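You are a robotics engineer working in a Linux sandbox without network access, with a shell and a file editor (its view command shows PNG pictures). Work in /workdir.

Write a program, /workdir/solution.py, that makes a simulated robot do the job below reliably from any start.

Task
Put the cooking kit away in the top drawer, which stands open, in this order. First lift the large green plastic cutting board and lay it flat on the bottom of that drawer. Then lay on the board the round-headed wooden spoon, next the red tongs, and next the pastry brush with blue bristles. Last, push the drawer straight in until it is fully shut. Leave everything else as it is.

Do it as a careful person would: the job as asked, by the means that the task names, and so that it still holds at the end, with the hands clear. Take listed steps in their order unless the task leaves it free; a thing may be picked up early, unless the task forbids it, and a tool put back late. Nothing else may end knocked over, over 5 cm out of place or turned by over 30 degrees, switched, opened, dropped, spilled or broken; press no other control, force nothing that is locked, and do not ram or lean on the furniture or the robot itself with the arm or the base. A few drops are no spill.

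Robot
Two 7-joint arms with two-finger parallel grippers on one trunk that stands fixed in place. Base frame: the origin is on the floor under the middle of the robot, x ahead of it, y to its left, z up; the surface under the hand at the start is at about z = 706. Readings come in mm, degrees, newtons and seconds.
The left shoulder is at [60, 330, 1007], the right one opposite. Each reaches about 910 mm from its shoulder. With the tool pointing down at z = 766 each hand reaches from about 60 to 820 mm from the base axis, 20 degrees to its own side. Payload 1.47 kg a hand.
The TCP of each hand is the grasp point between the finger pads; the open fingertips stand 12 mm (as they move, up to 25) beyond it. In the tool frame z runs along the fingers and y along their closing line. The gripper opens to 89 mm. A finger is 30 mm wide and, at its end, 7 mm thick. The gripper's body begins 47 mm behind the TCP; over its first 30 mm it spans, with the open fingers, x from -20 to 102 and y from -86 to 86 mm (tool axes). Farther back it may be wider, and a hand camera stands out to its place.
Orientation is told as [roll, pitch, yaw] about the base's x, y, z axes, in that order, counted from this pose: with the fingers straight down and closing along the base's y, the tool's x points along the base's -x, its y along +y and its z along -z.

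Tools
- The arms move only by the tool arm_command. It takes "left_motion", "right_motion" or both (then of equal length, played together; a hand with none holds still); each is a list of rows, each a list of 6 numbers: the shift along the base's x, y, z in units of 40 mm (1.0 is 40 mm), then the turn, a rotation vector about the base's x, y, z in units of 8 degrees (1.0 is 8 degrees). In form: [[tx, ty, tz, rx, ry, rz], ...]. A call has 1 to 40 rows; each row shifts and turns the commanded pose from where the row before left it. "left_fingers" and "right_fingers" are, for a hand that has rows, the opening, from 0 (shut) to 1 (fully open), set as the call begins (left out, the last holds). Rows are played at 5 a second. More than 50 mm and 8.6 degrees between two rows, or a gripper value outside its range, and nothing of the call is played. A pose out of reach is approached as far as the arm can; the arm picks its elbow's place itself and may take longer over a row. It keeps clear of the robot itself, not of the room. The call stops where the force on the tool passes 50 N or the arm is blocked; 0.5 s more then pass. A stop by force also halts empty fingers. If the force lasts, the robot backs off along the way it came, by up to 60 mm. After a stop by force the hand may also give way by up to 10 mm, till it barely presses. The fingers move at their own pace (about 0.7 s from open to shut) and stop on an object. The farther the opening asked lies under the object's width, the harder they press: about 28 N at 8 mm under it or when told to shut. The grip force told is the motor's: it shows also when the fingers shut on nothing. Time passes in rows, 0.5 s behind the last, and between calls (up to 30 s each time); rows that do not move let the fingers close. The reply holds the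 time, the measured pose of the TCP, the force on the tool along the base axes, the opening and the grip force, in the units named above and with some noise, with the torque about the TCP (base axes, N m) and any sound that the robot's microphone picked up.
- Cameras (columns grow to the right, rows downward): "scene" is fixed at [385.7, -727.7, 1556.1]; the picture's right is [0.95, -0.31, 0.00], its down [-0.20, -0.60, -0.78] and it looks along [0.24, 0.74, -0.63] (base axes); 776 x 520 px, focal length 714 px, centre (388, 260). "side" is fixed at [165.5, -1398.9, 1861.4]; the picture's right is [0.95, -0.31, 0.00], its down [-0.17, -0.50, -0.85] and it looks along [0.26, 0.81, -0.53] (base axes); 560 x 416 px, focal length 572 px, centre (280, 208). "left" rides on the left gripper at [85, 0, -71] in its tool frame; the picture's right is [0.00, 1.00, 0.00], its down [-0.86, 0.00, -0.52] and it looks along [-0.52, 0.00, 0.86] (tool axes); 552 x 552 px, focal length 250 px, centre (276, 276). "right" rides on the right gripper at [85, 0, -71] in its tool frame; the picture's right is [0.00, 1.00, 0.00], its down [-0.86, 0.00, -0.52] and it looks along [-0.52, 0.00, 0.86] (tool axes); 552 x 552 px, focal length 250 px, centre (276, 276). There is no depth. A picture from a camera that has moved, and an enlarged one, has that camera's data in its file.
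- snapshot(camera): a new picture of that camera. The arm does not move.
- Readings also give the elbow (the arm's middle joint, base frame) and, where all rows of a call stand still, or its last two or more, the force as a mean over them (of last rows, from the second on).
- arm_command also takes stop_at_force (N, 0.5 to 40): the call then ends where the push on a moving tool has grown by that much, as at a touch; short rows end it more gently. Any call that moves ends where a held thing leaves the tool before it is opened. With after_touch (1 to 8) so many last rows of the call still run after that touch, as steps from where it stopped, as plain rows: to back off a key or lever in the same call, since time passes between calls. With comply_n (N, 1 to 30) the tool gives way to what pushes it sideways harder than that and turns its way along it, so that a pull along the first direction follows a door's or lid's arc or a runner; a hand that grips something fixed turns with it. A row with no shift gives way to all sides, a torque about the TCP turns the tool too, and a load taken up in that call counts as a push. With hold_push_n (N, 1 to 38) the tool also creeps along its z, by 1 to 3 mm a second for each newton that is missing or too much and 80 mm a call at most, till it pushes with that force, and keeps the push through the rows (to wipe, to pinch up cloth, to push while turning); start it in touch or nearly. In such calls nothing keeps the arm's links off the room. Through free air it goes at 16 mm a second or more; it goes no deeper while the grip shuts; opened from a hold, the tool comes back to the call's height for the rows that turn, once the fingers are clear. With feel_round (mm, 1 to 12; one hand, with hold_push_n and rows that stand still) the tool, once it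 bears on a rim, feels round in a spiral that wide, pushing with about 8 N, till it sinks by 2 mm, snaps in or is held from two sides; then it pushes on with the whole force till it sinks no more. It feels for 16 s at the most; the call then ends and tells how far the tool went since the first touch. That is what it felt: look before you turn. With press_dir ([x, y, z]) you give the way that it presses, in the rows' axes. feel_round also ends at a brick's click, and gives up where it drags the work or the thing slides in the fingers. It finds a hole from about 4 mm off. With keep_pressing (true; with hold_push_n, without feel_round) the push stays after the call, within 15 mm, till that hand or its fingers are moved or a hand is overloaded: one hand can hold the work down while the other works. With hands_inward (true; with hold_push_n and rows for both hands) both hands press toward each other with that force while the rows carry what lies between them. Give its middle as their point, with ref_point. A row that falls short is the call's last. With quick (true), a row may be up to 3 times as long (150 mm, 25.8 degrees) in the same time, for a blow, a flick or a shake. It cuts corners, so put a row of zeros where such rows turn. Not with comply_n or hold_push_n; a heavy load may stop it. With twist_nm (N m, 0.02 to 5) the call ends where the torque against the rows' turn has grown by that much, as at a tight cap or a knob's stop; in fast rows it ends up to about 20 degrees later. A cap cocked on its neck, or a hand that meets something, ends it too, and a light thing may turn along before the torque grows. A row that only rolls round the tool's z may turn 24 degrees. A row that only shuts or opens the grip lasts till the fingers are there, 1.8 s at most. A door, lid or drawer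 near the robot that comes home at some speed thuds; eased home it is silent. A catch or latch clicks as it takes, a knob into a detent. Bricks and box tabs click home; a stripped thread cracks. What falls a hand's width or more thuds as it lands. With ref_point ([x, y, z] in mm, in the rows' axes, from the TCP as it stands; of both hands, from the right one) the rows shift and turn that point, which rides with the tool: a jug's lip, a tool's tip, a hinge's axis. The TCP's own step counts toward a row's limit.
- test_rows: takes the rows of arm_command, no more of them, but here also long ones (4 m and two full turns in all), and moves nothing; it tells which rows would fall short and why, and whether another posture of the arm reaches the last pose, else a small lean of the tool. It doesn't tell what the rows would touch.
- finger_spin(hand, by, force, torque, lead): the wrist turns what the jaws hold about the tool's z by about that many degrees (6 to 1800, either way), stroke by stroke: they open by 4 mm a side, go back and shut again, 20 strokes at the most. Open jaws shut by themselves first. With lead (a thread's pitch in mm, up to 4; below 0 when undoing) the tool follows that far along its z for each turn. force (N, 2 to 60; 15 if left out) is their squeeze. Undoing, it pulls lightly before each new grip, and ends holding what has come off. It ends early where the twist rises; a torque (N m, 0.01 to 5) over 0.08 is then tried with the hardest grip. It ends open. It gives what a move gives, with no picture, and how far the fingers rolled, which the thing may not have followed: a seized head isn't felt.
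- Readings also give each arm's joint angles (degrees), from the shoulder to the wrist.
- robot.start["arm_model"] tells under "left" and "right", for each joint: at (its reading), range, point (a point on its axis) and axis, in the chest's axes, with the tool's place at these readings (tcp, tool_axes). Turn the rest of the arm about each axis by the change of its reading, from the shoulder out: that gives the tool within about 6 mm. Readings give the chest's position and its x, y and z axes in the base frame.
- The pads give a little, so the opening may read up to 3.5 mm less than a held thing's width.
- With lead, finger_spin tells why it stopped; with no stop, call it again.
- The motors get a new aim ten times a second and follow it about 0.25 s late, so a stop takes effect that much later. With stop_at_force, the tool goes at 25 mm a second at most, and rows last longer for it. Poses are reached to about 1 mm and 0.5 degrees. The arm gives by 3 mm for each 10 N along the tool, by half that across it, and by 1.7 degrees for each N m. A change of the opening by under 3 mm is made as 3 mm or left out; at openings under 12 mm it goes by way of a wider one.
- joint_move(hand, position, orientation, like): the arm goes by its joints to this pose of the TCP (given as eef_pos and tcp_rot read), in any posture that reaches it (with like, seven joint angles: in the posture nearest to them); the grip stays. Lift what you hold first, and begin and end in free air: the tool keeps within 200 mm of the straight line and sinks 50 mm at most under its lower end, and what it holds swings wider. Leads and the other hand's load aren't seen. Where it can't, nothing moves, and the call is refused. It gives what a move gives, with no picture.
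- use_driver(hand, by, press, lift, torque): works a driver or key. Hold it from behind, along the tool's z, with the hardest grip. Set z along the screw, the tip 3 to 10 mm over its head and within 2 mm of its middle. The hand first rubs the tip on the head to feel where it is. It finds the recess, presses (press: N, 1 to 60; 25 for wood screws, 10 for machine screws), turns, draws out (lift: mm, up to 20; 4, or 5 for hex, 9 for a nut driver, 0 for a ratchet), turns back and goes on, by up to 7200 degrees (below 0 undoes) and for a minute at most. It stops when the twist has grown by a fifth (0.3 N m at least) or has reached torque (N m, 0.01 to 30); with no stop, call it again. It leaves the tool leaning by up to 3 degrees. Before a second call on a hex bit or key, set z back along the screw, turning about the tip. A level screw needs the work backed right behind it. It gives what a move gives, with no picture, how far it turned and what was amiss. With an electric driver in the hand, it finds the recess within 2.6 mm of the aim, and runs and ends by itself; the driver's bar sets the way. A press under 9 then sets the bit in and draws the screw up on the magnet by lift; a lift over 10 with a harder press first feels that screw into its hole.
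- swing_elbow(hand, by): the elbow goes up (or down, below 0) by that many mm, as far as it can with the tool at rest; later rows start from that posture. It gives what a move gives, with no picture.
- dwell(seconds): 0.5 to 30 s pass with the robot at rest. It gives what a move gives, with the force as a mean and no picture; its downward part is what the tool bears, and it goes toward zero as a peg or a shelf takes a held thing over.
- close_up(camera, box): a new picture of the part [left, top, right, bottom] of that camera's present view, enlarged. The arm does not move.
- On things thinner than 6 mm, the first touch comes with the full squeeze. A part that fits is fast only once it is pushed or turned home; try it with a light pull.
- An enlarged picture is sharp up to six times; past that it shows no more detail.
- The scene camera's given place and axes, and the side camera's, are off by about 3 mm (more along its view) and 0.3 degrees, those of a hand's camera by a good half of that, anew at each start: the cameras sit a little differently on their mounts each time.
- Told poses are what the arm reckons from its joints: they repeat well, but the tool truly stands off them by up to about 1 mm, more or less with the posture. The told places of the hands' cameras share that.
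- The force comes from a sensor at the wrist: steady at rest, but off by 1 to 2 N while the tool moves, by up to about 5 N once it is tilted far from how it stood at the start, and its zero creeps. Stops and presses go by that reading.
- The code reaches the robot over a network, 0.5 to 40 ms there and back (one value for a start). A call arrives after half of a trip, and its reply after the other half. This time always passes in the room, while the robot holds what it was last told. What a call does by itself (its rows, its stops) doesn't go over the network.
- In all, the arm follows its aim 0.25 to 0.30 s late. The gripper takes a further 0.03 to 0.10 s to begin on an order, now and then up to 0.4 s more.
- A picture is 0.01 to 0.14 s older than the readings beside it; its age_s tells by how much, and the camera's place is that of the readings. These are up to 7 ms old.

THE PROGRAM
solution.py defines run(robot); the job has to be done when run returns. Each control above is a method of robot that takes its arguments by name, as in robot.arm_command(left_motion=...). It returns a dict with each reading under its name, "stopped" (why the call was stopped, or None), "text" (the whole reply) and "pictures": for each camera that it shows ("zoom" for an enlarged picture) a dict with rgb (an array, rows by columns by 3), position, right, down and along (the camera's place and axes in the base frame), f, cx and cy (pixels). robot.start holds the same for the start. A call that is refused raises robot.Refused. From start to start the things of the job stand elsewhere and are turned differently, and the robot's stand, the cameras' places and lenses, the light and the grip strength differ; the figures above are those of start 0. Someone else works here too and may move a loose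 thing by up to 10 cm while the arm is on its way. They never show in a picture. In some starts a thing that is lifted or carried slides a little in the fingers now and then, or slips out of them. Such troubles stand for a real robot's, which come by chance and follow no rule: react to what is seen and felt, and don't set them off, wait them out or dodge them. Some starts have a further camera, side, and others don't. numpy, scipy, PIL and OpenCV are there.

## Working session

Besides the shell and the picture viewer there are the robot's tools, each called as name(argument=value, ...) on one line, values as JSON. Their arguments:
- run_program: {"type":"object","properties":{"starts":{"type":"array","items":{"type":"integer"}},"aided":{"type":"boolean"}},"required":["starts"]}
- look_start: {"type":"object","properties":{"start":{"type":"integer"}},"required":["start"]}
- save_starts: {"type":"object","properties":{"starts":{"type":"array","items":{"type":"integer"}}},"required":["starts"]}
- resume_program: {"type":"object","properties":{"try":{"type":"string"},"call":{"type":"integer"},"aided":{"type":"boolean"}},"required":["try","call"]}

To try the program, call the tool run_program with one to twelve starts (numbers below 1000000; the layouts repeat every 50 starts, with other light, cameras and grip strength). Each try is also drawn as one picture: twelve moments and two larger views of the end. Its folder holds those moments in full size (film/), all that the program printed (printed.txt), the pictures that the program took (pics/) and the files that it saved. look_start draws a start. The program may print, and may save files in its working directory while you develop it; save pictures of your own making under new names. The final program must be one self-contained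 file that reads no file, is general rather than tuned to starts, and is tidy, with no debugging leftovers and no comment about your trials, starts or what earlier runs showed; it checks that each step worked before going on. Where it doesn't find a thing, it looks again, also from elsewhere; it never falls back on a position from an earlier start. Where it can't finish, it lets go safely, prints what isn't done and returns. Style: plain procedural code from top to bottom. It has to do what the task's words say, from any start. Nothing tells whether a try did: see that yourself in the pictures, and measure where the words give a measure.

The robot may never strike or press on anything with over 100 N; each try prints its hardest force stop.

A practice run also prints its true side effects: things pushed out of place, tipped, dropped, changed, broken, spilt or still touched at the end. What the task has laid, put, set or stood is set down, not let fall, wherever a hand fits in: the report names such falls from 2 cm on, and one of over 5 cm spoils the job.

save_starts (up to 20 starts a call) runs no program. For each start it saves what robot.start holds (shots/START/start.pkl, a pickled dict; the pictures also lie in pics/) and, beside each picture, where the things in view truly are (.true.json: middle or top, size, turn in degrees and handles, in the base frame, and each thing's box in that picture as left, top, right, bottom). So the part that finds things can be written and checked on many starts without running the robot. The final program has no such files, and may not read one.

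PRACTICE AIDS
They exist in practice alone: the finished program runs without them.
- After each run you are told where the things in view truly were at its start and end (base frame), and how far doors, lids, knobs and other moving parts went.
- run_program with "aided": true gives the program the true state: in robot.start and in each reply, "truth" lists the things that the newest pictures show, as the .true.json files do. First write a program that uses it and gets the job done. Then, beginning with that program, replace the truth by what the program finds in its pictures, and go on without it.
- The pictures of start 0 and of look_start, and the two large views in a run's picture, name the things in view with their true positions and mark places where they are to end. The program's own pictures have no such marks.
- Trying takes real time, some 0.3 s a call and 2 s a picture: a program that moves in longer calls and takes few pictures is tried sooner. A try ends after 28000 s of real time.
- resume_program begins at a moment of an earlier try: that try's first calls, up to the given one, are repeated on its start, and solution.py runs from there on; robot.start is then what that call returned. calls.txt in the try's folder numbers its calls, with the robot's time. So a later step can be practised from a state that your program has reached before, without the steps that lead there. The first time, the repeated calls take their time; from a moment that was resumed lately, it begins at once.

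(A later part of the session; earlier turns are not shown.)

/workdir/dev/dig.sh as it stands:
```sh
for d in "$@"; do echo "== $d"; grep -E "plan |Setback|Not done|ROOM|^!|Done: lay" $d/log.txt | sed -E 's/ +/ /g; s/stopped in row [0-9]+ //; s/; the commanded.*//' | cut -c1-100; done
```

```bash
cd /workdir; cat src/65_fetch.py src/70_run.py dev/shim.py dev/x6.py mk
```

```text
# ---------------------------------------------------------------- drawing in a utensil that the jaws can't take

def spots_on(job, name):
    """Points along a utensil's top."""
    spots = [(x, np.interp(x, *np.array(spine).T[:2]), high + 4) for _, _, high, spine in SHAPES[name]
             for x in np.linspace(spine[0][0] + 12, spine[-1][0] - 12, (spine[-1][0] - spine[0][0]) // 25)]
    return placed(np.array(spots), job["places"][name])


def trail(place, spot, pull, gyration):
    """The places that a utensil passes when one spot of it is drawn over its bed, and the rest trails behind."""
    places, step = [place], pull / 4
    for done in range(4):
        lever = spot + done * step - places[-1][:3]
        spin = np.degrees(np.cross(lever, step)[2] / (lever @ lever + gyration ** 2))
        places.append(np.array([*(spot + (done + 1) * step - turn("z", spin) @ lever), places[-1][3] + spin, 0]))
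    return places


def remoteness(job, name, place):
    """How far a utensil lies from the nearer shoulder, and how much across the line to it."""
    points = placed(outline(name), place)
    return min(np.linalg.norm(points - shoulder, axis=1).min() + abs(wrap(place[3] - bearing(place[:3] - shoulder), 180))
               for shoulder in (arm["shoulder"] for arm in job["arms"].values()))


def pulls(job, name, spot, slant, gyrations):
    """The best pulls (shift, cost) on a spot, at most slant off square to the utensil, however readily it swivels."""
    start, found = job["places"][name], []
    for way, length in itertools.product(range(0, 360, 15), (40, 75, 115)):
        places = [place for gyration in gyrations for place in trail(start, spot, length * heading(way), gyration)]
        if abs(wrap(way - start[3] - 90, 180)) <= slant and (start[2] < RIM_Z or places[-1][0] > 60):
            room, gap = free_room(job, name, places)
            scrape = max(min(room[0], 8) - room.min(), min(gap[0], 5) - gap.min(), 0)
            first, *last = (remoteness(job, name, places[i]) - min(room[i], 50) - min(gap[i], 25) for i in (0, 4, 9))
            if scrape < 15 and np.mean(last) < first - 15:
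                found.append((length * heading(way), (np.mean(last) - first) / 3 + 4 * scrape + penalty(job, spot)))
    return sorted(found, key=lambda pull: pull[1])[:6]


def plan_drag(job, name, hand=None):
    """The best way to press the shut fingers' tips on a utensil and draw it to a better place."""
    touches, spots, others = [], spots_on(job, name), other_utensils(job, name)
    for own, index, aside, tilt in itertools.product([hand] if hand else HANDS, range(len(spots)), (0, -30, 30, -60, 60),
                                                     (20, 40, 55, 68)):
        yaw, spot = bearing(spots[index] - job["arms"][own]["shoulder"]) + aside, spots[index]
        down = pose_at(spot - leaning(yaw, tilt) @ [-15, 0, tip_reach(0)], leaning(yaw, tilt))
        hover = shifted(down, 75 * UP - tilt / 3 * heading(yaw))
        cost = abs(aside) / 6 + tilt / 10 + 6 * max(7 - hand_room(down, 0, others), 0)
        touches.append({"hand": own, "course": [aloft(job, own, hover), hover, down], "opening": 0, "cost": cost,
                        "takes": name, "spot": spot, "index": index})
    touches, options = best_beginnings(job, touches, hand, 60), []
    ways = {index: pulls(job, name, spots[index], 90, (110, 300)) for index in {touch["index"] for touch in touches}}
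    for touch in touches:
        for pull, cost in ways[touch["index"]]:
            drawn = shifted(touch["course"][2], pull)
            course = [drawn, shifted(drawn, 75 * UP), aloft(job, touch["hand"], drawn)]
            cost += touch["total"] + 6 * max(7 - hand_room(drawn, 0, others), 0)
            options.append(dict(touch, course=touch["course"] + course, cost=cost))
    return next(iter(workable(job, options, surroundings(job))), None)


def drag(job, plan):
    hand, (_, hover, down, drawn, away, _) = plan["hand"], plan["course"]
    move(job, hand, [hover, shifted(down, 20 * UP)], opening=0, pace=12)
    move(job, hand, [shifted(down, -20 * UP)], pace=3, touch=4)
    move(job, hand, [shifted(tool_pose(job, hand), (drawn - down)[:3, 3])], pace=6, press=5, leeway=25)
    move(job, hand, [away], pace=15)


def rake_holds(job, tool, hand):
    """Grips at the very end of a utensil, with the rest of it ahead of the fingers, and where its tip is then."""
    points, options = outline(tool), []
    ends = placed(np.array([(x, 0, points[:, 2].mean()) for x in (points[:, 0].min(), points[:, 0].max())]), job["places"][tool])
    for option in grip_options(job, tool, [hand] if hand else HANDS):
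        grip = option["course"][2]
        near, far = sorted(carried(np.linalg.inv(grip), ends), key=lambda end: end[2])
        if grip[2, 2] > -0.7 and np.linalg.norm(near) < 45:
            options.append(dict(option, tip=far, cost=option["cost"] / 3 - far[2] / 4))
    return best_beginnings(job, options, hand, 3)


def rake_option(job, hold, spot, pull, tilt, roll):
    """A course that rolls the held utensil over so that it points down, rakes with its tip, and takes it to its goal."""
    hand, tool, grip, lean = hold["hand"], hold["takes"], hold["course"][2], leaning(0, tilt) @ turn("z", roll)
    tip = np.array([*(spot - 24 * pull / np.linalg.norm(pull))[:2], COUNTER_Z - 2])
    yaw = bearing(tip - job["arms"][hand]["shoulder"]) - bearing(lean @ (hold["tip"] + [0, 0, WRIST_BEHIND]))
    down = pose_at(tip - turn("z", yaw) @ lean @ hold["tip"], turn("z", yaw) @ lean)
    if down[2, 3] - tip[2] < 0.4 * np.linalg.norm(hold["tip"]) or not within_reach(job, hand, down):
        return None
    high, poised = (shifted(aloft(job, hand, pose), 60 * UP) for pose in (grip, down))
    half = pose_at((high + poised)[:3, 3] / 2, poised[:3, :3] @ turn("z", -roll / 2))
    back = shifted(grip, (hold["goal"] - job["places"][tool])[:3])
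    course = [shifted(grip, 50 * UP), high, half, poised, shifted(down, 45 * UP), down, shifted(down, pull),
              shifted(down, pull + 45 * UP), poised, half, high, shifted(back, 50 * UP), back, shifted(back, 75 * UP),
              aloft(job, hand, back)]
    held = carried(np.linalg.inv(grip), placed(outline(tool) * [1, 0.3, 1], job["places"][tool]))
    swept = np.array([between(start, end, share) for start, end in zip(course, course[1:7]) for share in (0.3, 0.7, 1)])
    room = min(box_clearance(carried(swept, held), [*KEEP_OUT, *pile_boxes(job)]).min(),
               hand_room(down, 0, other_utensils(job, tool)))
    return dict(hold, course=hold["course"] + course, spot=spot) if room > 8 else None


def plan_rake(job, name, hand=None):
    """The best way to rake a utensil nearer with another one, which is then laid down near the counter's edge."""
    options = []
    for tool, place in job["places"].items():
        if tool == name or place[2] != COUNTER_Z:
            continue
        goals = best_goals(job, tool, [(np.array([u, *place[1:]]), u) for u in np.arange(70, place[0], 20)], 1)
        goal = goals[0][0] if goals else place
        after = dict(job, places={**job["places"], tool: goal})
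        strokes = [(spot, *pull) for spot in spots_on(job, name) for pull in pulls(after, name, spot, 40, (105, 140))[:2]]
        for hold, (spot, pull, cost), tilt, roll in itertools.product(rake_holds(job, tool, hand), strokes, (70, 80, 90),
                                                                      (-175, -150, -125, 125, 150, 175)):
            option = rake_option(job, dict(hold, goal=goal, cost=hold["total"] + cost), spot, pull, tilt, roll)
            options += [option] if option else []
    return next(iter(workable(job, options, surroundings(job))), None)


def rake(job, plan):
    hand, (high, half, poised, above, down, drawn, up) = plan["hand"], plan["course"][4:11]
    take(job, plan)
    move(job, hand, [high, half, poised, above], pace=25)
    move(job, hand, [down, drawn], pace=5, touch=8)
    move(job, hand, [up], pace=12)
    move(job, hand, [*plan["course"][11:-3], shifted(plan["course"][-3], 14 * UP)], pace=25)
    set_down(job, plan)


# ---------------------------------------------------------------- laying a utensil on the board

def hover_over(job, name, plan, planner):
    """Goes over what is to be touched and looks, till the plan made from that look begins right where the hand is."""
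    hand = plan["hand"]
    take_turn(job, plan)
    for _ in range(4):
        move(job, hand, [plan["course"][1]], opening=FULL_OPEN)
        if plan["takes"] not in survey(job, look(job, [hand, "scene"])):
            raise Setback(f"the {plan['takes']} can't be seen in its last place")
        plan = planner(job, name, hand)
        if not plan:
            break
        if gap_between(*plan["course"][:2])[0] < 25:
            return plan
    raise Setback(f"the {name} can't be got at from here")


def choose(job, name):
    """A plan to carry the utensil, or to drag it first if the carry is awkward, else to rake it; with its planner."""
    plan = plan_carry(job, name)
    if not plan or plan["total"] > 70:
        dragging = plan_drag(job, name)
        if dragging and (not plan or dragging["total"] + 110 < plan["total"]):
            return dragging, plan_drag, drag
    return (plan, plan_carry, carry) if plan else (plan_rake(job, name), plan_rake, rake)


def stow_utensil(job, name):
    find(job, name)
    plan, planner, action = choose(job, name)
    if not plan:
        raise Setback(f"neither arm can reach the {name}")
    try:
        plan = hover_over(job, name, plan, planner)
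        action(job, plan)
    finally:
        job["tried"].append(plan["spot"])
    set_jaws(job, plan["hand"], FULL_OPEN)
    seen = survey(job, look(job, [plan["hand"], "scene"]))
    move(job, plan["hand"], plan["course"][-1:])
    if name not in seen:
        find(job, name)
    return in_place(job, name)


# ---------------------------------------------------------------- the drawer

def check_drawer(job):
    """Looks into the drawer once more, and takes back the steps from the first whose thing has left its place."""
    seen = survey(job, look_at(job, job["places"]["board"][:3]))
    for name in SHAPES:
        if name not in seen:
            find(job, name)
        if not in_place(job, name):
            del job["done"][job["done"].index(name):]
            raise Setback(f"the {name} has left its place")
    return True


def shut_option(job, hand, v, yaw, first_tilt):
    """A course on which the shut fingers' tips push the front panel straight in."""
    def by_tip(u, z, tilt):
        axes = leaning(yaw, tilt)
        return pose_at([u, v, z] - axes @ [15, 0, tip_reach(0)], axes)

    start, z = job["panel"] - 25, PANEL_Z - 26
    course = [by_tip(start, CLEAR_Z, first_tilt), by_tip(start, z, first_tilt), by_tip(min(start + 60, -40), z, first_tilt),
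              by_tip(-40, z, 52), by_tip(SHUT_U + 18, z, 52), by_tip(-60, z, 52), by_tip(-130, CLEAR_Z, 45)]
    return {"hand": hand, "course": course, "opening": 0, "cost": abs(v) / 10 + abs(yaw) / 3 + abs(first_tilt - 15) / 5}


def plan_shut(job):
    choices = itertools.product(HANDS, (0, -60, 60, -130, 130), (0, -20, 20, -40, 40), (15, 0, 30))
    plans = workable(job, [shut_option(job, *choice) for choice in choices], [counter_boxes(job)[0], *KEEP_OUT])
    if not plans:
        raise Setback("neither arm can push the drawer")
    return plans[0]


def shut_drawer(job):
    plan = plan_shut(job)
    hand, (_, before, begun, near, home, back, high) = plan["hand"], plan["course"]
    take_turn(job, plan)
    move(job, hand, [shifted(before, 45 * UP)], opening=0)
    if move(job, hand, [before], pace=6, touch=5):
        job["panel"] -= 25
        raise Setback("the fingers met the drawer's top")
    stopped = move(job, hand, [begun, near], pace=6, touch=20) or move(job, hand, [home], pace=3, touch=10)
    job["panel"] = carried(tool_pose(job, hand), np.array([[15, 0, tip_reach(0)]]))[0, 0]
    if not stopped or job["panel"] < SHUT_U - 12:
        raise Setback("the drawer didn't come home")
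    move(job, hand, [back], pace=15)
    move(job, hand, [high])
    return True


# ---------------------------------------------------------------- the job

def do_step(job, step):
    """Tries a step once, and tells whether it was then seen or felt to be done."""
    if step in UTENSILS:
        return stow_utensil(job, step)
    return {"room": find_drawer, "board": stow_board, "check": check_drawer, "drawer": shut_drawer}[step](job)


def run(robot):
    job = {"robot": robot, "reading": robot.start, "places": {}, "lifted": set(), "tried": [], "done": [],
           "fixed cameras": [camera for camera in robot.start["pictures"] if camera not in HANDS]}
    set_room(job, np.zeros(3), 0.0)
    attempts = dict.fromkeys(STEPS, 0)
    while (left := list(STEPS)[len(job["done"]):]) and attempts[left[0]] < ATTEMPTS:
        attempts[left[0]] += 1
        try:
            let_go(job)
            if do_step(job, left[0]):
                job["done"].append(left[0])
                print(f"Done: {STEPS[left[0]]}.")
        except (Setback, robot.Refused) as setback:
            print(f"Setback: {setback}.")
    if left:
        print("Not done: " + "; ".join(STEPS[step] for step in left) + ".")
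    try:
        let_go(job)
        for hand in HANDS:
            park(job, hand)
    except (Setback, robot.Refused) as setback:
        print(f"The hands may not be clear: {setback}.")


# ---- development shim
import builtins
_logf=open('log.txt','w',buffering=1)
def print(*a,**k):
    builtins.print(*a,file=_logf)
    if a and str(a[0]).startswith(('Setback','Not done','!')): builtins.print(*[str(x)[:110] for x in a])
np.set_printoptions(precision=1, suppress=True, linewidth=200)
_N={'board':'plastic board','spoon':'wooden spoon','tongs':'tongs','brush':'pastry brush'}
_truth={}
class _Log:
    def __init__(s,r):
        s._r=r; s.start=r.start; s.Refused=r.Refused; s.n=0
        for t in r.start.get('truth',[]): _truth[t['name']]=t
    def __getattr__(s,k):
        f=getattr(s._r,k)
        def g(**a):
            s.n+=1; r=f(**a)
            if r.get('truth'): 
                for t in r['truth']: _truth[t['name']]=dict(t,n=s.n)
            if 'left_eef_pos' in r and _job.get('arms'):
                h=a.get('hand') or ('left' if 'left_motion' in a else 'right'); j=dict(_job,reading=r); p=tool_pose(j,h)
                print(f"  [{s.n}] {r['clock']:.0f}s {k[:3]} {h[0]}",p[:3,3],f"t{np.degrees(np.arccos(-p[2,2])):.0f} y{bearing(p[:3,2]+0.01*p[:3,0]):.0f}",'F',np.array(r[h+'_force'])@_job['axes'],'w',r[h+'_gripper_width'],r[h+'_gripper_force'],'q',np.round(r[h+'_joint angles']).astype(int),('like '+str(np.round(a['like']).astype(int))) if 'like' in a else '',(r['stopped'] or '')[:150], r['text'][r['text'].find('sound'):][:80] if 'sound' in r['text'] else '')
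            return r
        return g
_job={}
_set_room=set_room
def set_room(job,o,y):
    global _job; _job=job; _set_room(job,o,y)
    t=_truth.get('top linen unit drawer inside')
    if t and 'panel' in job: print('ROOM err',((o-t['top'])@job['axes'])[:2]-[157,0],round(y-t['yaw']-90,2),job['panel'])
_fit=fit_thing
def fit_thing(name,*a,**k):
    pl,sh=_fit(name,*a,**k); t=_truth.get(_N.get(name.split()[-1])); e=''
    if t and pl is not None:
        c=(t['centre']-_job['origin'])@_job['axes']; yaw=t['yaw']-bearing(_job['axes'][:,0])
        d=(pl[:3]-c)@turn('z',yaw)+([10,14,0] if name=='tongs' else 0)
        e=f"err {d[:2]} {wrap(pl[3]-yaw,180 if name=='board' else 360):.1f} true {c} tilt {t['tilt']} z {t['foot_top_z']} @{t.get('n')}"
    print('      see',name,pl,round(sh,2),e); return pl,sh
def _wrap_planner(f):
    def g(job,name,*a,**k):
        import time;t0=time.time();p=f(job,name,*a,**k); n=p and p['takes']
        print('   plan',f.__name__[5:],name,round(time.time()-t0,1),p and (p['hand'],n,round((p['spot']-job['places'][n][:3])@heading(job['places'][n][3])),round(np.degrees(np.arccos(-p['course'][2][2,2]))),str(p['goal'][:4]) if f.__name__=='plan_carry' else str((p['course'][9]-p['course'][8] if 'tip' in p else p['course'][3]-p['course'][2])[:2,3]),round(p['total'])));return p
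    return g
plan_carry,plan_drag,plan_rake=map(_wrap_planner,(plan_carry,plan_drag,plan_rake))
_run=run
def run(robot):
    _run(_Log(robot))

def resumed(robot,i,origin,yaw=0.0):
    import pickle
    st=pickle.load(open(f'/workdir/shots/{i}/start.pkl','rb'))
    for k in st:
        if k not in robot.start or k=='pictures': robot.start[k]=st[k]
    job={"robot": robot, "reading": robot.start, "places": {}, "tried": [], "lifted": set(), "done": [], "fixed cameras": ['scene','side']}
    set_room(job,np.array([*origin,0.0]),yaw); job['panel']=-439.0
    return job
def tru(job,name,cam='scene',hand=None):
    r=job['robot'].snapshot(camera=cam); t=_truth[_N[name]]
    c=(t['centre']-job['origin'])@job['axes']
    e=''
    if hand: p=tool_pose(job,hand); e=f"in tool {(c-p[:3,3])@p[:3,:3]}"
    print('   TRUE',name,c,'yaw',round(t['yaw']-bearing(job['axes'][:,0]),1),'tilt',t['tilt'],t['foot_top_z'],t.get('n'),e)
def true_place(job,name):
    job['robot'].snapshot(camera='scene'); t=_truth[_N[name]]
    c=(t['centre']-job['origin'])@job['axes']; yaw=t['yaw']-bearing(job['axes'][:,0])
    if name=='tongs': c=c-turn('z',yaw)@[10,14,0]
    return np.array([c[0],c[1],850 if c[2]>800 else 716.5,yaw,0])
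def true_job(robot):
    job={"robot": robot, "reading": robot.start, "places": {}, "tried": [], "lifted": set(), "done": [], "fixed cameras": ['scene']}
    t=_truth['top linen unit drawer inside']; yaw=t['yaw']+90
    set_room(job,np.array([*t['top'][:2],0.])+157*heading(yaw),yaw); job['panel']=-439.0
    job['pile']=np.array([200,109.])
    return job

def resume_setup(done=('room','board')):
    """patches so that a resumed run goes on after the given steps"""
    import pickle
    g=globals(); run0=g['_run']
    def find_drawer(job):
        job['robot'].snapshot(camera='scene')
        t=_truth['top linen unit drawer inside']; yaw=t['yaw']+90
        job['panel']=-439.0; set_room(job,np.array([*t['top'][:2],0.])+157*heading(yaw),yaw); job['pile']=np.array([200,109.])
        survey(job,look(job,['scene']))
        for s in done[1:]: job['done'].append(s)
        if 'hook' in g: g['hook'](job)
        return True
    def _run(robot):
        st=pickle.load(open('/workdir/shots/0/start.pkl','rb'))
        for k in ('arm_model','chest axes','chest position'): robot.start.setdefault(k,st[k])
        robot.start['pictures']={'scene':None}
        run0(robot)
    g['find_drawer']=find_drawer; g['_run']=_run
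STEPS={k:STEPS[k] for k in ("room","board","spoon")}
ATTEMPTS=6
resume_setup()
#!/bin/bash
cd /workdir; cat src/*.py > dev/sol.py
if [ "$1" = final ]; then cp dev/sol.py solution.py; else cat dev/sol.py dev/shim.py $1 > solution.py; fi
python3 -c "import ast;ast.parse(open('/workdir/solution.py').read())"; wc -l solution.py
```

```bash
cd /workdir; sh dev/dig.sh runs/029_start18 runs/030_start22 runs/031_start16; cut -c1-190 runs/030_start22/log.txt | head -70; ls runs/030_start22
```

```text
== runs/029_start18
ROOM err [0. 0.] 0.0 -439.0
 plan carry spoon 0.4 None
 plan drag spoon 0.1 None
 plan rake spoon 7.4 ('right', 'tongs', -278, 60, '[-115. 0.]', -54)
 plan rake spoon 4.2 ('right', 'tongs', -270, 60, '[-111.1 -29.8]', -53)
 plan carry spoon 0.3 None
 plan drag spoon 0.1 None
 plan rake spoon 5.2 ('right', 'tongs', -275, 60, '[-115. 0.]', -83)
 plan rake spoon 3.7 ('right', 'tongs', -266, 60, '[-115. 0.]', -77)
 plan carry spoon 1.9 ('right', 'spoon', -110, 52, '[-78.4 28.1 716.5 89.2]', 153)
 plan drag spoon 0.8 ('right', 'spoon', -138, 55, '[-111.1 -29.8]', -21)
 plan drag spoon 0.4 ('right', 'spoon', -138, 55, '[-111.1 -29.8]', -17)
 plan carry spoon 0.2 None
 plan drag spoon 1.6 ('right', 'spoon', -138, 20, '[-81.3 -81.3]', -24)
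 plan drag spoon 1.0 ('right', 'spoon', -138, 20, '[-81.3 -81.3]', -22)
 plan carry spoon 1.3 ('right', 'spoon', 40, 40, '[-78.8 3.4 716.5 89.3]', 23)
 plan carry spoon 0.6 ('right', 'spoon', 40, 40, '[-78.9 3.3 716.5 89.2]', 23)
Done: lay the spoon on the board.
== runs/030_start22
ROOM err [0. 0.] 0.0 -439.0
 plan carry spoon 0.3 None
 plan drag spoon 0.1 None
 plan rake spoon 4.1 ('right', 'tongs', 65, 50, '[-99.6 -57.5]', -54)
 plan rake spoon 3.8 ('right', 'tongs', 53, 50, '[-99.6 -57.5]', -53)
 plan carry spoon 0.3 None
 plan drag spoon 0.1 None
 plan rake spoon 4.0 ('left', 'tongs', 38, 50, '[-99.6 -57.5]', -73)
 plan rake spoon 2.3 ('left', 'tongs', 36, 50, '[-99.6 -57.5]', -69)
 plan carry spoon 0.3 None
 plan drag spoon 0.1 None
 plan rake spoon 4.0 ('left', 'tongs', 21, 50, '[-99.6 -57.5]', -60)
 plan rake spoon 2.2 ('left', 'tongs', 19, 50, '[-99.6 -57.5]', -53)
Setback: (left hand): the held thing left the tool
 plan carry spoon 0.3 None
 plan drag spoon 0.1 None
 plan rake spoon 4.2 ('left', 'tongs', -9, 60, '[-111.1 -29.8]', -56)
Setback: the tongs can't be seen in its last place.
 plan carry spoon 0.3 None
 plan drag spoon 0.1 None
 plan rake spoon 3.9 ('left', 'tongs', 15, 60, '[-111.1 -29.8]', -43)
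Setback: the tongs can't be seen in its last place.
 plan carry spoon 0.3 None
 plan drag spoon 0.1 None
 plan rake spoon 3.8 ('left', 'tongs', -9, 60, '[-111.1 -29.8]', -36)
Setback: the tongs can't be seen in its last place.
Not done: lay the spoon on the board.
== runs/031_start16
ROOM err [0. 0.] 0.0 -439.0
 plan carry spoon 0.3 None
 plan drag spoon 0.1 None
 plan rake spoon 4.7 ('right', 'tongs', 1, 60, '[-81.3 -81.3]', -81)
 plan rake spoon 3.4 ('right', 'tongs', 1, 60, '[-81.3 -81.3]', -79)
 plan carry spoon 2.4 ('right', 'spoon', -110, 50, '[-99.4 20. 716.5 90. ]', 162)
 plan drag spoon 0.9 ('right', 'spoon', -138, 55, '[-111.1 29.8]', -20)
 plan drag spoon 0.4 ('right', 'spoon', -138, 55, '[-111.1 29.8]', -19)
 plan carry spoon 1.4 ('right', 'spoon', -140, 15, '[-99.6 -6.1 716.5 90. ]', 125)
 plan drag spoon 1.5 ('right', 'spoon', -138, 20, '[-115. 0.]', -27)
 plan drag spoon 0.9 ('right', 'spoon', -138, 20, '[-111.1 29.8]', -24)
 plan carry spoon 1.4 ('right', 'spoon', -35, 30, '[-87.6 20.3 716.5 89.9]', 62)
 plan carry spoon 0.7 ('right', 'spoon', -35, 30, '[-99.5 18.7 716.5 89.9]', 74)
Done: lay the spoon on the board.
ROOM err [0. 0.] 0.0 -439.0
      see board [-136.2   -7.6  705.5   89.8    0. ] 0.68 err [ 7.6 -0.2] -0.2 true [-136.    0.  711.] tilt 0 z [705.0, 716.0] @2
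      see spoon [392.5 -95.2 850.  109.6   0. ] 0.98 err [-4.4  3.2] -0.4 true [394. -90. 858.] tilt 0 z [850.0, 866.0] @2
      see tongs [ 38.9 -94.1 850.   93.    0. ] 0.84 err [-9.9  0.1] -0.0 true [ 24. -75. 865.] tilt 0 z [850.0, 880.0] @2
      see brush [ 123.  -256.5  850.     0.2    0. ] 0.97 err [ 3.  -5.5] 0.2 true [ 120. -251.  857.] tilt 4 z [849.0, 864.0] @2
Done: find the drawer.
      see board [-136.2   -7.7  705.5   89.8    0. ] 0.68 err [ 7.7 -0.2] -0.2 true [-136.    0.  711.] tilt 0 z [705.0, 716.0] @3
      see spoon [392.5 -95.2 850.  109.6   0. ] 0.98 err [-4.3  3.2] -0.4 true [394. -90. 858.] tilt 0 z [850.0, 866.0] @3
      see tongs [ 38.9 -94.1 850.   93.    0. ] 0.84 err [-9.9  0.1] 0.0 true [ 24. -75. 865.] tilt 0 z [850.0, 880.0] @3
      see brush [ 123.  -256.5  850.     0.2    0. ] 0.97 err [ 3.  -5.5] 0.2 true [ 120. -251.  857.] tilt 4 z [849.0, 864.0] @3
   plan carry spoon 0.3 None
   plan drag spoon 0.1 None
   plan rake spoon 4.1 ('right', 'tongs', 65, 50, '[-99.6 -57.5]', -54)
  [4] 86s joi r [ -81.6 -173.4 1060.1] t50 y93 F [ 0.2 -0.2  0.5] w 88.9 0.1 q [  16   20  -37   90   56   98 -119] like [  19   20  -40   90   57   99 -119]  
  [5] 88s arm r [  45.4 -205.2  955.2] t50 y93 F [ 0.2 -0.2  0. ] w 88.9 0.1 q [  -2   54  -28   53   67  102 -117]   
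      see board [-138.6   -0.1  705.5   89.6    0. ] 0.51 err [ 0.1 -2.6] -0.4 true [-136.    0.  711.] tilt 0 z [705.0, 716.0] @7
      see spoon [  66.2 -250.2  850.  -179.9    0. ] 0.42 err [-38.4 362.8] 70.1 true [394. -90. 858.] tilt 0 z [850.0, 866.0] @7
      see tongs [ 37.1 -83.5 850.   93.1   0. ] 0.9 err [0.8 1.3] 0.1 true [ 24. -75. 865.] tilt 0 z [850.0, 880.0] @7
      see brush [ 119.1 -249.8  850.     0.6    0. ] 0.62 err [-0.9  1.2] 0.6 true [ 120. -251.  857.] tilt 4 z [849.0, 864.0] @7
   plan rake spoon 3.8 ('right', 'tongs', 53, 50, '[-99.6 -57.5]', -53)
  [8] 97s arm r [  42.3 -178.2  913.3] t50 y93 F [ 0.3 -0.7 -0.1] w 43.9 0.0 q [   4   54  -30   61   69   97 -121]   
  [9] 99s arm r [  42.  -177.5  882.1] t50 y93 F [ 0.3 -1.   0. ] w 43.9 0.1 q [   4   56  -29   62   69   95 -123]   
  [10] 100s arm r [  42.  -177.9  876.9] t50 y93 F [ 0.6 -0.4  1.1] w 43.9 0.2 q [   4   56  -29   62   69   94 -124]  stopped in row 6 (right hand): the force on the tool changed by as much
  [11] 101s arm r [  42.  -177.7  877.7] t50 y93 F [ 0.2 -0.5  0.2] w 43.9 0.0 q [   4   56  -29   62   69   94 -124]   
      see tongs [ 37.5 -84.8 850.   93.1   0. ] 0.9 err [-0.5  1. ] 0.1 true [ 24. -75. 865.] tilt 0 z [850.0, 880.0] @13
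  [14] 104s arm r [  42.  -177.5  878.1] t50 y93 F [ 0.2 -0.3  0.2] w 15.1 26.8 q [   4   56  -29   62   69   95 -124]   
  [15] 106s arm r [  42.3 -177.7  929. ] t50 y93 F [ 0.3 -0.3 -1.2] w 15.1 27.3 q [   3   52  -28   61   68   97 -120]   
  [16] 114s arm r [  40.2  -65.8 1119.1] t70 y23 F [ 0.   0.3 -1.4] w 15.1 27.2 q [ 32   9 -15 104 112   7 -14]   
  [17] 119s arm r [ 232.7    8.6 1068.8] t70 y23 F [ 0.  -0.3 -1.4] w 15.1 26.7 q [ 27  58 -21  47  75  14  89]   
  [18] 121s arm r [ 233.5    9.3 1046.7] t71 y23 F [-0.6  0.5  0.9] w 15.1 27.1 q [ 26  59 -17  47  78  11  84]  stopped in row 9 (right hand): the force on the tool changed by as much as wa
  [19] 123s arm r [ 133.9  -49.5 1066.5] t69 y23 F [ 0.2  0.5 -1.4] w 15.1 26.9 q [ 21  29  -6  84 106   8  44]   
  [20] 132s arm r [ -67.5 -141.4 1120.8] t58 y84 F [ 0.4 -0.5 -1.2] w 14.8 26.3 q [  8  12 -24  93  62  91 -97]   
  [21] 136s arm r [  44.1 -177.4  893.6] t50 y93 F [ 0.3 -0.2 -1.2] w 14.8 26.8 q [  -1   53  -19   61   62   92 -121]   
  [22] 138s arm r [  42.8 -176.9  879.2] t51 y93 F [ 0.4 -0.8  1. ] w 14.8 27.0 q [   0   55  -22   62   64   92 -123]  stopped in row 8 (right hand): the force on the tool changed by as muc
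  [23] 139s arm r [  42.8 -176.8  879.3] t50 y93 F [ 0.4 -0.5  0.1] w 43.9 0.1 q [   1   54  -22   62   64   92 -122]   
  [24] 141s arm r [  41.8 -177.6  912.9] t50 y93 F [ 0.1 -0.3 -0.4] w 43.9 0.0 q [   0   52  -22   62   63   93 -120]   
  [25] 142s arm r [  42.3 -178.6  953.8] t50 y93 F [ 0.1 -0.4 -0.2] w 43.9 0.1 q [  -1   50  -21   57   62   97 -116]   
  [26] 143s arm r [  42.1 -178.5  954.8] t50 y93 F [ 0.2 -0.4  0.2] w 88.9 0.0 q [  -1   50  -21   57   62   97 -116]   
      see board [-137.8   -0.9  705.5   90.     0. ] 0.49 err [ 0.9 -1.8] 0.0 true [-136.    0.  711.] tilt 0 z [705.0, 716.0] @28
      see spoon [ 378.  -103.2  850.   116.3    0. ] 0.99 err [-2.   3.2] 0.3 true [ 380. -100.  858.] tilt 0 z [850.0, 866.0] @28
      see tongs [ 32.6 -86.5 850.   96.1   0. ] 0.92 err [0.1 1.4] 0.1 true [ 19. -78. 865.] tilt 0 z [850.0, 880.0] @28
      see brush [361.  -57.5 850.  -61.8   0. ] 0.2 err [241.  193.5] -61.8 true [ 120. -251.  857.] tilt 4 z [849.0, 864.0] @28
  [29] 148s arm r [ -84.7 -151.2 1059.7] t50 y93 F [ 0.3 -0.6  0.2] w 88.9 0.0 q [  11   16  -26   93   54   94 -116]   
      see board [-136.2   -7.7  705.5   89.8    0. ] 0.68 err [ 7.7 -0.2] -0.2 true [-136.    0.  711.] tilt 0 z [705.0, 716.0] @30
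      see spoon [ 378.4 -104.6  850.   116.6    0. ] 0.98 err [-3.4  3.5] 0.6 true [ 380. -100.  858.] tilt 0 z [850.0, 866.0] @30
      see tongs [ 34.4 -96.4 850.   96.    0. ] 0.85 err [-9.9  0.6] 0.0 true [ 19. -78. 865.] tilt 0 z [850.0, 880.0] @30
      see brush [ 123.1 -256.5  850.     0.2    0. ] 0.97 err [ 3.1 -5.5] 0.2 true [ 120. -251.  857.] tilt 4 z [849.0, 864.0] @30
   plan carry spoon 0.3 None
   plan drag spoon 0.1 None
   plan rake spoon 4.0 ('left', 'tongs', 38, 50, '[-99.6 -57.5]', -73)
  [31] 157s joi r [-339.7 -291.6 1236.7] t35 y10 F [0.  0.3 0.2] w 88.9 0.0 q [ -9 -56  -8 126   8  78 -25] like [-10 -56  -8 126   8  78 -25]  
  [32] 159s joi l [-106.2   89.3 1059. ] t50 y-78 F [ 0.2 -1.1  0.2] w 88.9 0.0 q [  59    7  -38  109   63   50 -101] like [  63    7  -42  109   64   50 -102]  
  [33] 161s arm l [ 17.   48.5 956.7] t51 y-78 F [ 1.1 -0.9  0.2] w 88.9 0.1 q [  44   41  -33   80   80   59 -108]   
      see board [-135.7   -6.3  705.5   89.6    0. ] 0.49 err [6.3 0.3] -0.4 true [-136.    0.  711.] tilt 0 z [705.0, 716.0] @35
      see spoon [ 373.5 -105.3  850.   115.1    0. ] 0.78 err [-1.9  8.1] -0.9 true [ 380. -100.  858.] tilt 0 z [850.0, 866.0] @35
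      see tongs [ 30.9 -90.8 850.   95.5   0. ] 0.88 err [-3.9  3.5] -0.5 true [ 19. -78. 865.] tilt 0 z [850.0, 880.0] @35
      see brush [ 118.9 -254.   850.     0.     0. ] 0.9 err [-1.1 -3. ] 0.0 true [ 120. -251.  857.] tilt 4 z [849.0, 864.0] @35
   plan rake spoon 2.3 ('left', 'tongs', 36, 50, '[-99.6 -57.5]', -69)
  [36] 167s arm l [ 15.8  37.7 915.1] t51 y-77 F [ 0.1 -1.  -0.1] w 88.9 0.0 q [  44   44  -30   81   83   56 -112]   
  [37] 169s arm l [ 16.3  37.8 884.8] t50 y-78 F [ 0.7 -0.7  0.1] w 88.9 0.0 q [  42   47  -28   80   85   55 -115]   
  [38] 173s arm l [ 16.6  37.9 861.2] t51 y-78 F [-0.1 -0.6  0.6] w 88.9 0.1 q [  43   49  -29   81   88   55 -118]  stopped in row 14 (left hand): the force on the tool changed by as much a
  [39] 174s arm l [ 16.6  37.6 863.9] t50 y-78 F [ 0.4 -0.8 -0.3] w 88.9 0.0 q [  43   49  -29   81   88   55 -116]   
      see tongs [ 30.  -89.4 850.   95.3   0. ] 0.65 err [-2.5  4.3] -0.7 true [ 19. -78. 865.] tilt 0 z [850.0, 880.0] @41
  [42] 177s arm l [ 13.7  41.5 871. ] t50 y-78 F [-16.3  10.1  10.7] w 50.4 26.3 q [  43   48  -29   82   87   55 -117]   
  [43] 179s arm l [ 18.7  34.1 923.9] t50 y-78 F [ 0.3 -1.1 -0.9] w 6.8 9.6 q [  43   45  -30   79   82   57 -109]   
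  [44] 187s arm l [  10.9   62.6 1119.4] t70 y-42 F [ 1.  -0.6 -1. ] w 6.8 9.7 q [ 58  19 -30  95 102  16  13]   
  [45] 190s arm l [ 143.8    6.6 1050.9] t70 y-42 F [ 0.4 -0.4 -1. ] w 6.8 9.2 q [ 44  56 -31  53  97  23  47]   
  [46] 197s arm l [  46.   -53.5 1007.6] t70 y-42 F [ 0.6 -0.6 -1. ] w 6.8 9.6 q [ 56  46 -25  71 120  12  20]   
  [47] 199s arm l [  45.   -52.3 1051.5] t70 y-42 F [ 0.2 -0.4 -1. ] w 6.8 9.2 q [ 56  43 -24  71 107  10  31]   
  [48] 208s arm l [ -93.1   75.1 1101.4] t51 y-78 F [ 0.4 -1.  -1.3] w 6.8 9.4 q [ 57   9 -37 102  60  54 -96]   
calls.txt
film
film.png
log.txt
pics
printed.txt
solution.py
```

```bash
cd /workdir; cut -c1-190 runs/030_start22/log.txt | sed -n 70,125p | grep -v "see board\|see brush"
```

```text
  [48] 208s arm l [ -93.1   75.1 1101.4] t51 y-78 F [ 0.4 -1.  -1.3] w 6.8 9.4 q [ 57   9 -37 102  60  54 -96]   
  [49] 210s arm l [ 17.6  36.8 894.4] t51 y-78 F [ 0.5 -0.2 -0.4] w 6.8 10.0 q [  42   46  -27   80   84   54 -114]   
  [50] 213s arm l [ 17.   37.1 880. ] t50 y-78 F [ 0.9 -0.7  0.1] w 6.8 9.2 q [  42   47  -26   80   84   54 -114]  stopped in row 8 (left hand): the force on the tool changed by as much as 
  [51] 215s arm l [ 17.1  36.9 879.9] t50 y-78 F [ 0.4 -0.5  0. ] w 87.1 0.0 q [  41   47  -26   80   84   54 -115]   
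  [52] 216s arm l [ 16.8  39.1 914.8] t50 y-78 F [ 0.8 -0.5 -0.3] w 87.1 0.1 q [  42   44  -27   80   81   55 -111]   
  [53] 218s arm l [ 16.7  37.  955.4] t51 y-78 F [ 0.5 -0.4 -0.3] w 87.1 0.1 q [  42   41  -28   79   78   56 -107]   
  [54] 220s arm l [ 16.7  37.  955.4] t51 y-78 F [ 0.7 -0.4 -0.3] w 87.1 0.1 q [  42   41  -28   79   78   56 -107]   
      see spoon [ 367.2 -100.2  850.   115.3    0. ] 0.45 err [ 5.5 11.6] -0.7 true [ 380. -100.  858.] tilt 0 z [850.0, 866.0] @56
      see tongs [ 35.  -97.1 850.   96.1   0. ] 0.87 err [-0.2  4. ] 0.1 true [ 24. -88. 865.] tilt 0 z [850.0, 880.0] @56
  [57] 224s arm l [-106.7   80.1 1059.6] t50 y-78 F [ 0.4 -0.4 -0.4] w 87.1 0.0 q [  56    8  -33  109   63   49 -101]   
      see spoon [ 378.4 -104.6  850.   116.6    0. ] 0.98 err [-3.4  3.5] 0.6 true [ 380. -100.  858.] tilt 0 z [850.0, 866.0] @58
      see tongs [  39.7 -106.4  850.    96.7    0. ] 0.87 err [-10.    0.3] 0.7 true [ 24. -88. 865.] tilt 0 z [850.0, 880.0] @58
   plan carry spoon 0.3 None
   plan drag spoon 0.1 None
   plan rake spoon 4.0 ('left', 'tongs', 21, 50, '[-99.6 -57.5]', -60)
  [59] 232s joi l [-102.1   81.6 1060.4] t50 y-77 F [ 0.4 -0.2 -0.1] w 87.1 0.1 q [  56    8  -33  108   63   49 -100] like [  63    9  -42  108   64   50 -101]  
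  [60] 234s arm l [ 20.6  37.6 954.9] t50 y-77 F [ 0.5 -0.3 -0.2] w 87.1 0.2 q [  44   42  -31   79   79   57 -106]   
      see spoon [ 370.5 -102.   850.   115.1    0. ] 0.65 err [2.4 9.4] -0.9 true [ 380. -100.  858.] tilt 0 z [850.0, 866.0] @62
      see tongs [ 35.5 -97.4 850.   96.2   0. ] 0.89 err [-0.6  3.6] 0.2 true [ 24. -88. 865.] tilt 0 z [850.0, 880.0] @62
   plan rake spoon 2.2 ('left', 'tongs', 19, 50, '[-99.6 -57.5]', -53)
  [63] 240s arm l [ 19.5  30.8 915.9] t50 y-77 F [ 0.4 -0.6  0.2] w 87.1 0.0 q [  44   45  -30   79   83   56 -110]   
  [64] 242s arm l [ 19.3  30.6 883.9] t51 y-77 F [ 0.4 -0.4  0.2] w 87.1 0.0 q [  43   48  -28   79   85   54 -113]   
  [65] 245s arm l [ 19.9  30.9 861.6] t51 y-77 F [-0.2 -0.2  0.6] w 87.1 0.1 q [  42   49  -27   80   87   53 -117]  stopped in row 13 (left hand): the force on the tool changed by as much a
  [66] 246s arm l [ 19.2  31.1 864. ] t50 y-78 F [ 0.3 -0.7  0. ] w 87.1 0.0 q [  42   49  -27   79   86   54 -115]   
      see tongs [ 34.8 -96.2 850.   96.    0. ] 0.66 err [0.7 4.2] 0.0 true [ 24. -88. 865.] tilt 0 z [850.0, 880.0] @68
  [69] 249s arm l [ 18.2  34.3 870.8] t51 y-77 F [-8.2  6.2  8. ] w 50.8 26.0 q [  42   48  -27   80   86   53 -116]   
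  [70] 252s arm l [ 20.8  28.1 923.7] t50 y-78 F [ 0.5 -0.3 -1. ] w 6.8 26.7 q [  42   45  -28   77   81   56 -108]   
  [71] 260s arm l [  17.5   47.1 1119.6] t70 y-43 F [ 0.6 -0.3 -1.1] w 6.8 27.2 q [ 56  22 -28  92 101  16  15]   
  [72] 263s arm l [ 150.9  -13.  1050.8] t70 y-43 F [ 0.3 -0.1 -1.1] w 6.8 27.0 q [ 42  61 -28  44  89  22  55]   
  [73] 270s arm l [  53.8  -69.2 1007.3] t70 y-43 F [ 0.6 -0.6 -0.6] w 6.8 26.7 q [ 53  49 -21  65 114  10  24]   
  [74] 271s arm l [  53.   -69.2 1050.8] t70 y-43 F [ 0.5 -0.3 -0.9] w 6.8 27.2 q [ 54  46 -21  66 101  10  37]   
  [75] 280s arm l [ -88.9   71.2 1100.9] t51 y-77 F [ 0.2 -0.6  0. ] w 0.0 21.9 q [ 51   9 -29 101  59  52 -95]  stopped in row 40 (left hand): the held thing left the tool; the commanded po
Setback: stopped in row 40 (left hand): the held thing left the tool; the commanded pose is now the measured one.
  [76] 281s arm l [ -88.9   71.2 1101. ] t51 y-77 F [ 0.2 -0.6 -0.1] w 0.0 22.1 q [ 51   9 -29 101  59  52 -95]  stopped in row 2 (left hand): the held thing left the tool; the commanded pos
  [77] 283s arm l [ -88.9   71.2 1101. ] t51 y-77 F [ 0.2 -0.6  0. ] w 86.8 0.0 q [ 51   9 -29 101  59  52 -95]   
      see spoon [ 378.4 -104.6  850.   116.6    0. ] 0.98 err [-3.4  3.5] 0.6 true [ 380. -100.  858.] tilt 0 z [850.0, 866.0] @78
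      see tongs [536. 296. 850. 160.   0.] 0.0 err [ 412.8 -418.1] 81.0 true [ 35. -17. 726.] tilt 178 z [705.0, 747.0] @78
   plan carry spoon 0.3 None
   plan drag spoon 0.1 None
   plan rake spoon 4.2 ('left', 'tongs', -9, 60, '[-111.1  -29.8]', -56)
  [79] 291s joi l [-107.2   89.3 1060.2] t60 y-79 F [ 0.2 -0.4  0.4] w 86.8 0.0 q [  54    7  -35  112   77   54 -114] like [  57    7  -39  112   77   54 -114]  
  [80] 292s arm l [ 16.6  54.6 953.6] t60 y-80 F [-0.1 -0.4  0.2] w 86.8 0.0 q [  41   41  -31   84   92   64 -118]   
      see spoon [ 365.2 -100.8  850.   115.3    0. ] 0.6 err [ 5.8 13.7] -0.7 true [ 380. -100.  858.] tilt 0 z [850.0, 866.0] @82
      see tongs [  9.4 -27.5 716.5  81.1   0. ] 0.07 err [-5.2 37.1] 2.1 true [ 35. -17. 726.] tilt 178 z [705.0, 747.0] @82
Setback: the tongs can't be seen in its last place.
  [83] 298s arm l [  16.3   54.9 1014.1] t60 y-79 F [ 0.1 -0.5 -0.1] w 86.8 0.0 q [  42   37  -32   82   87   64 -112]   
```

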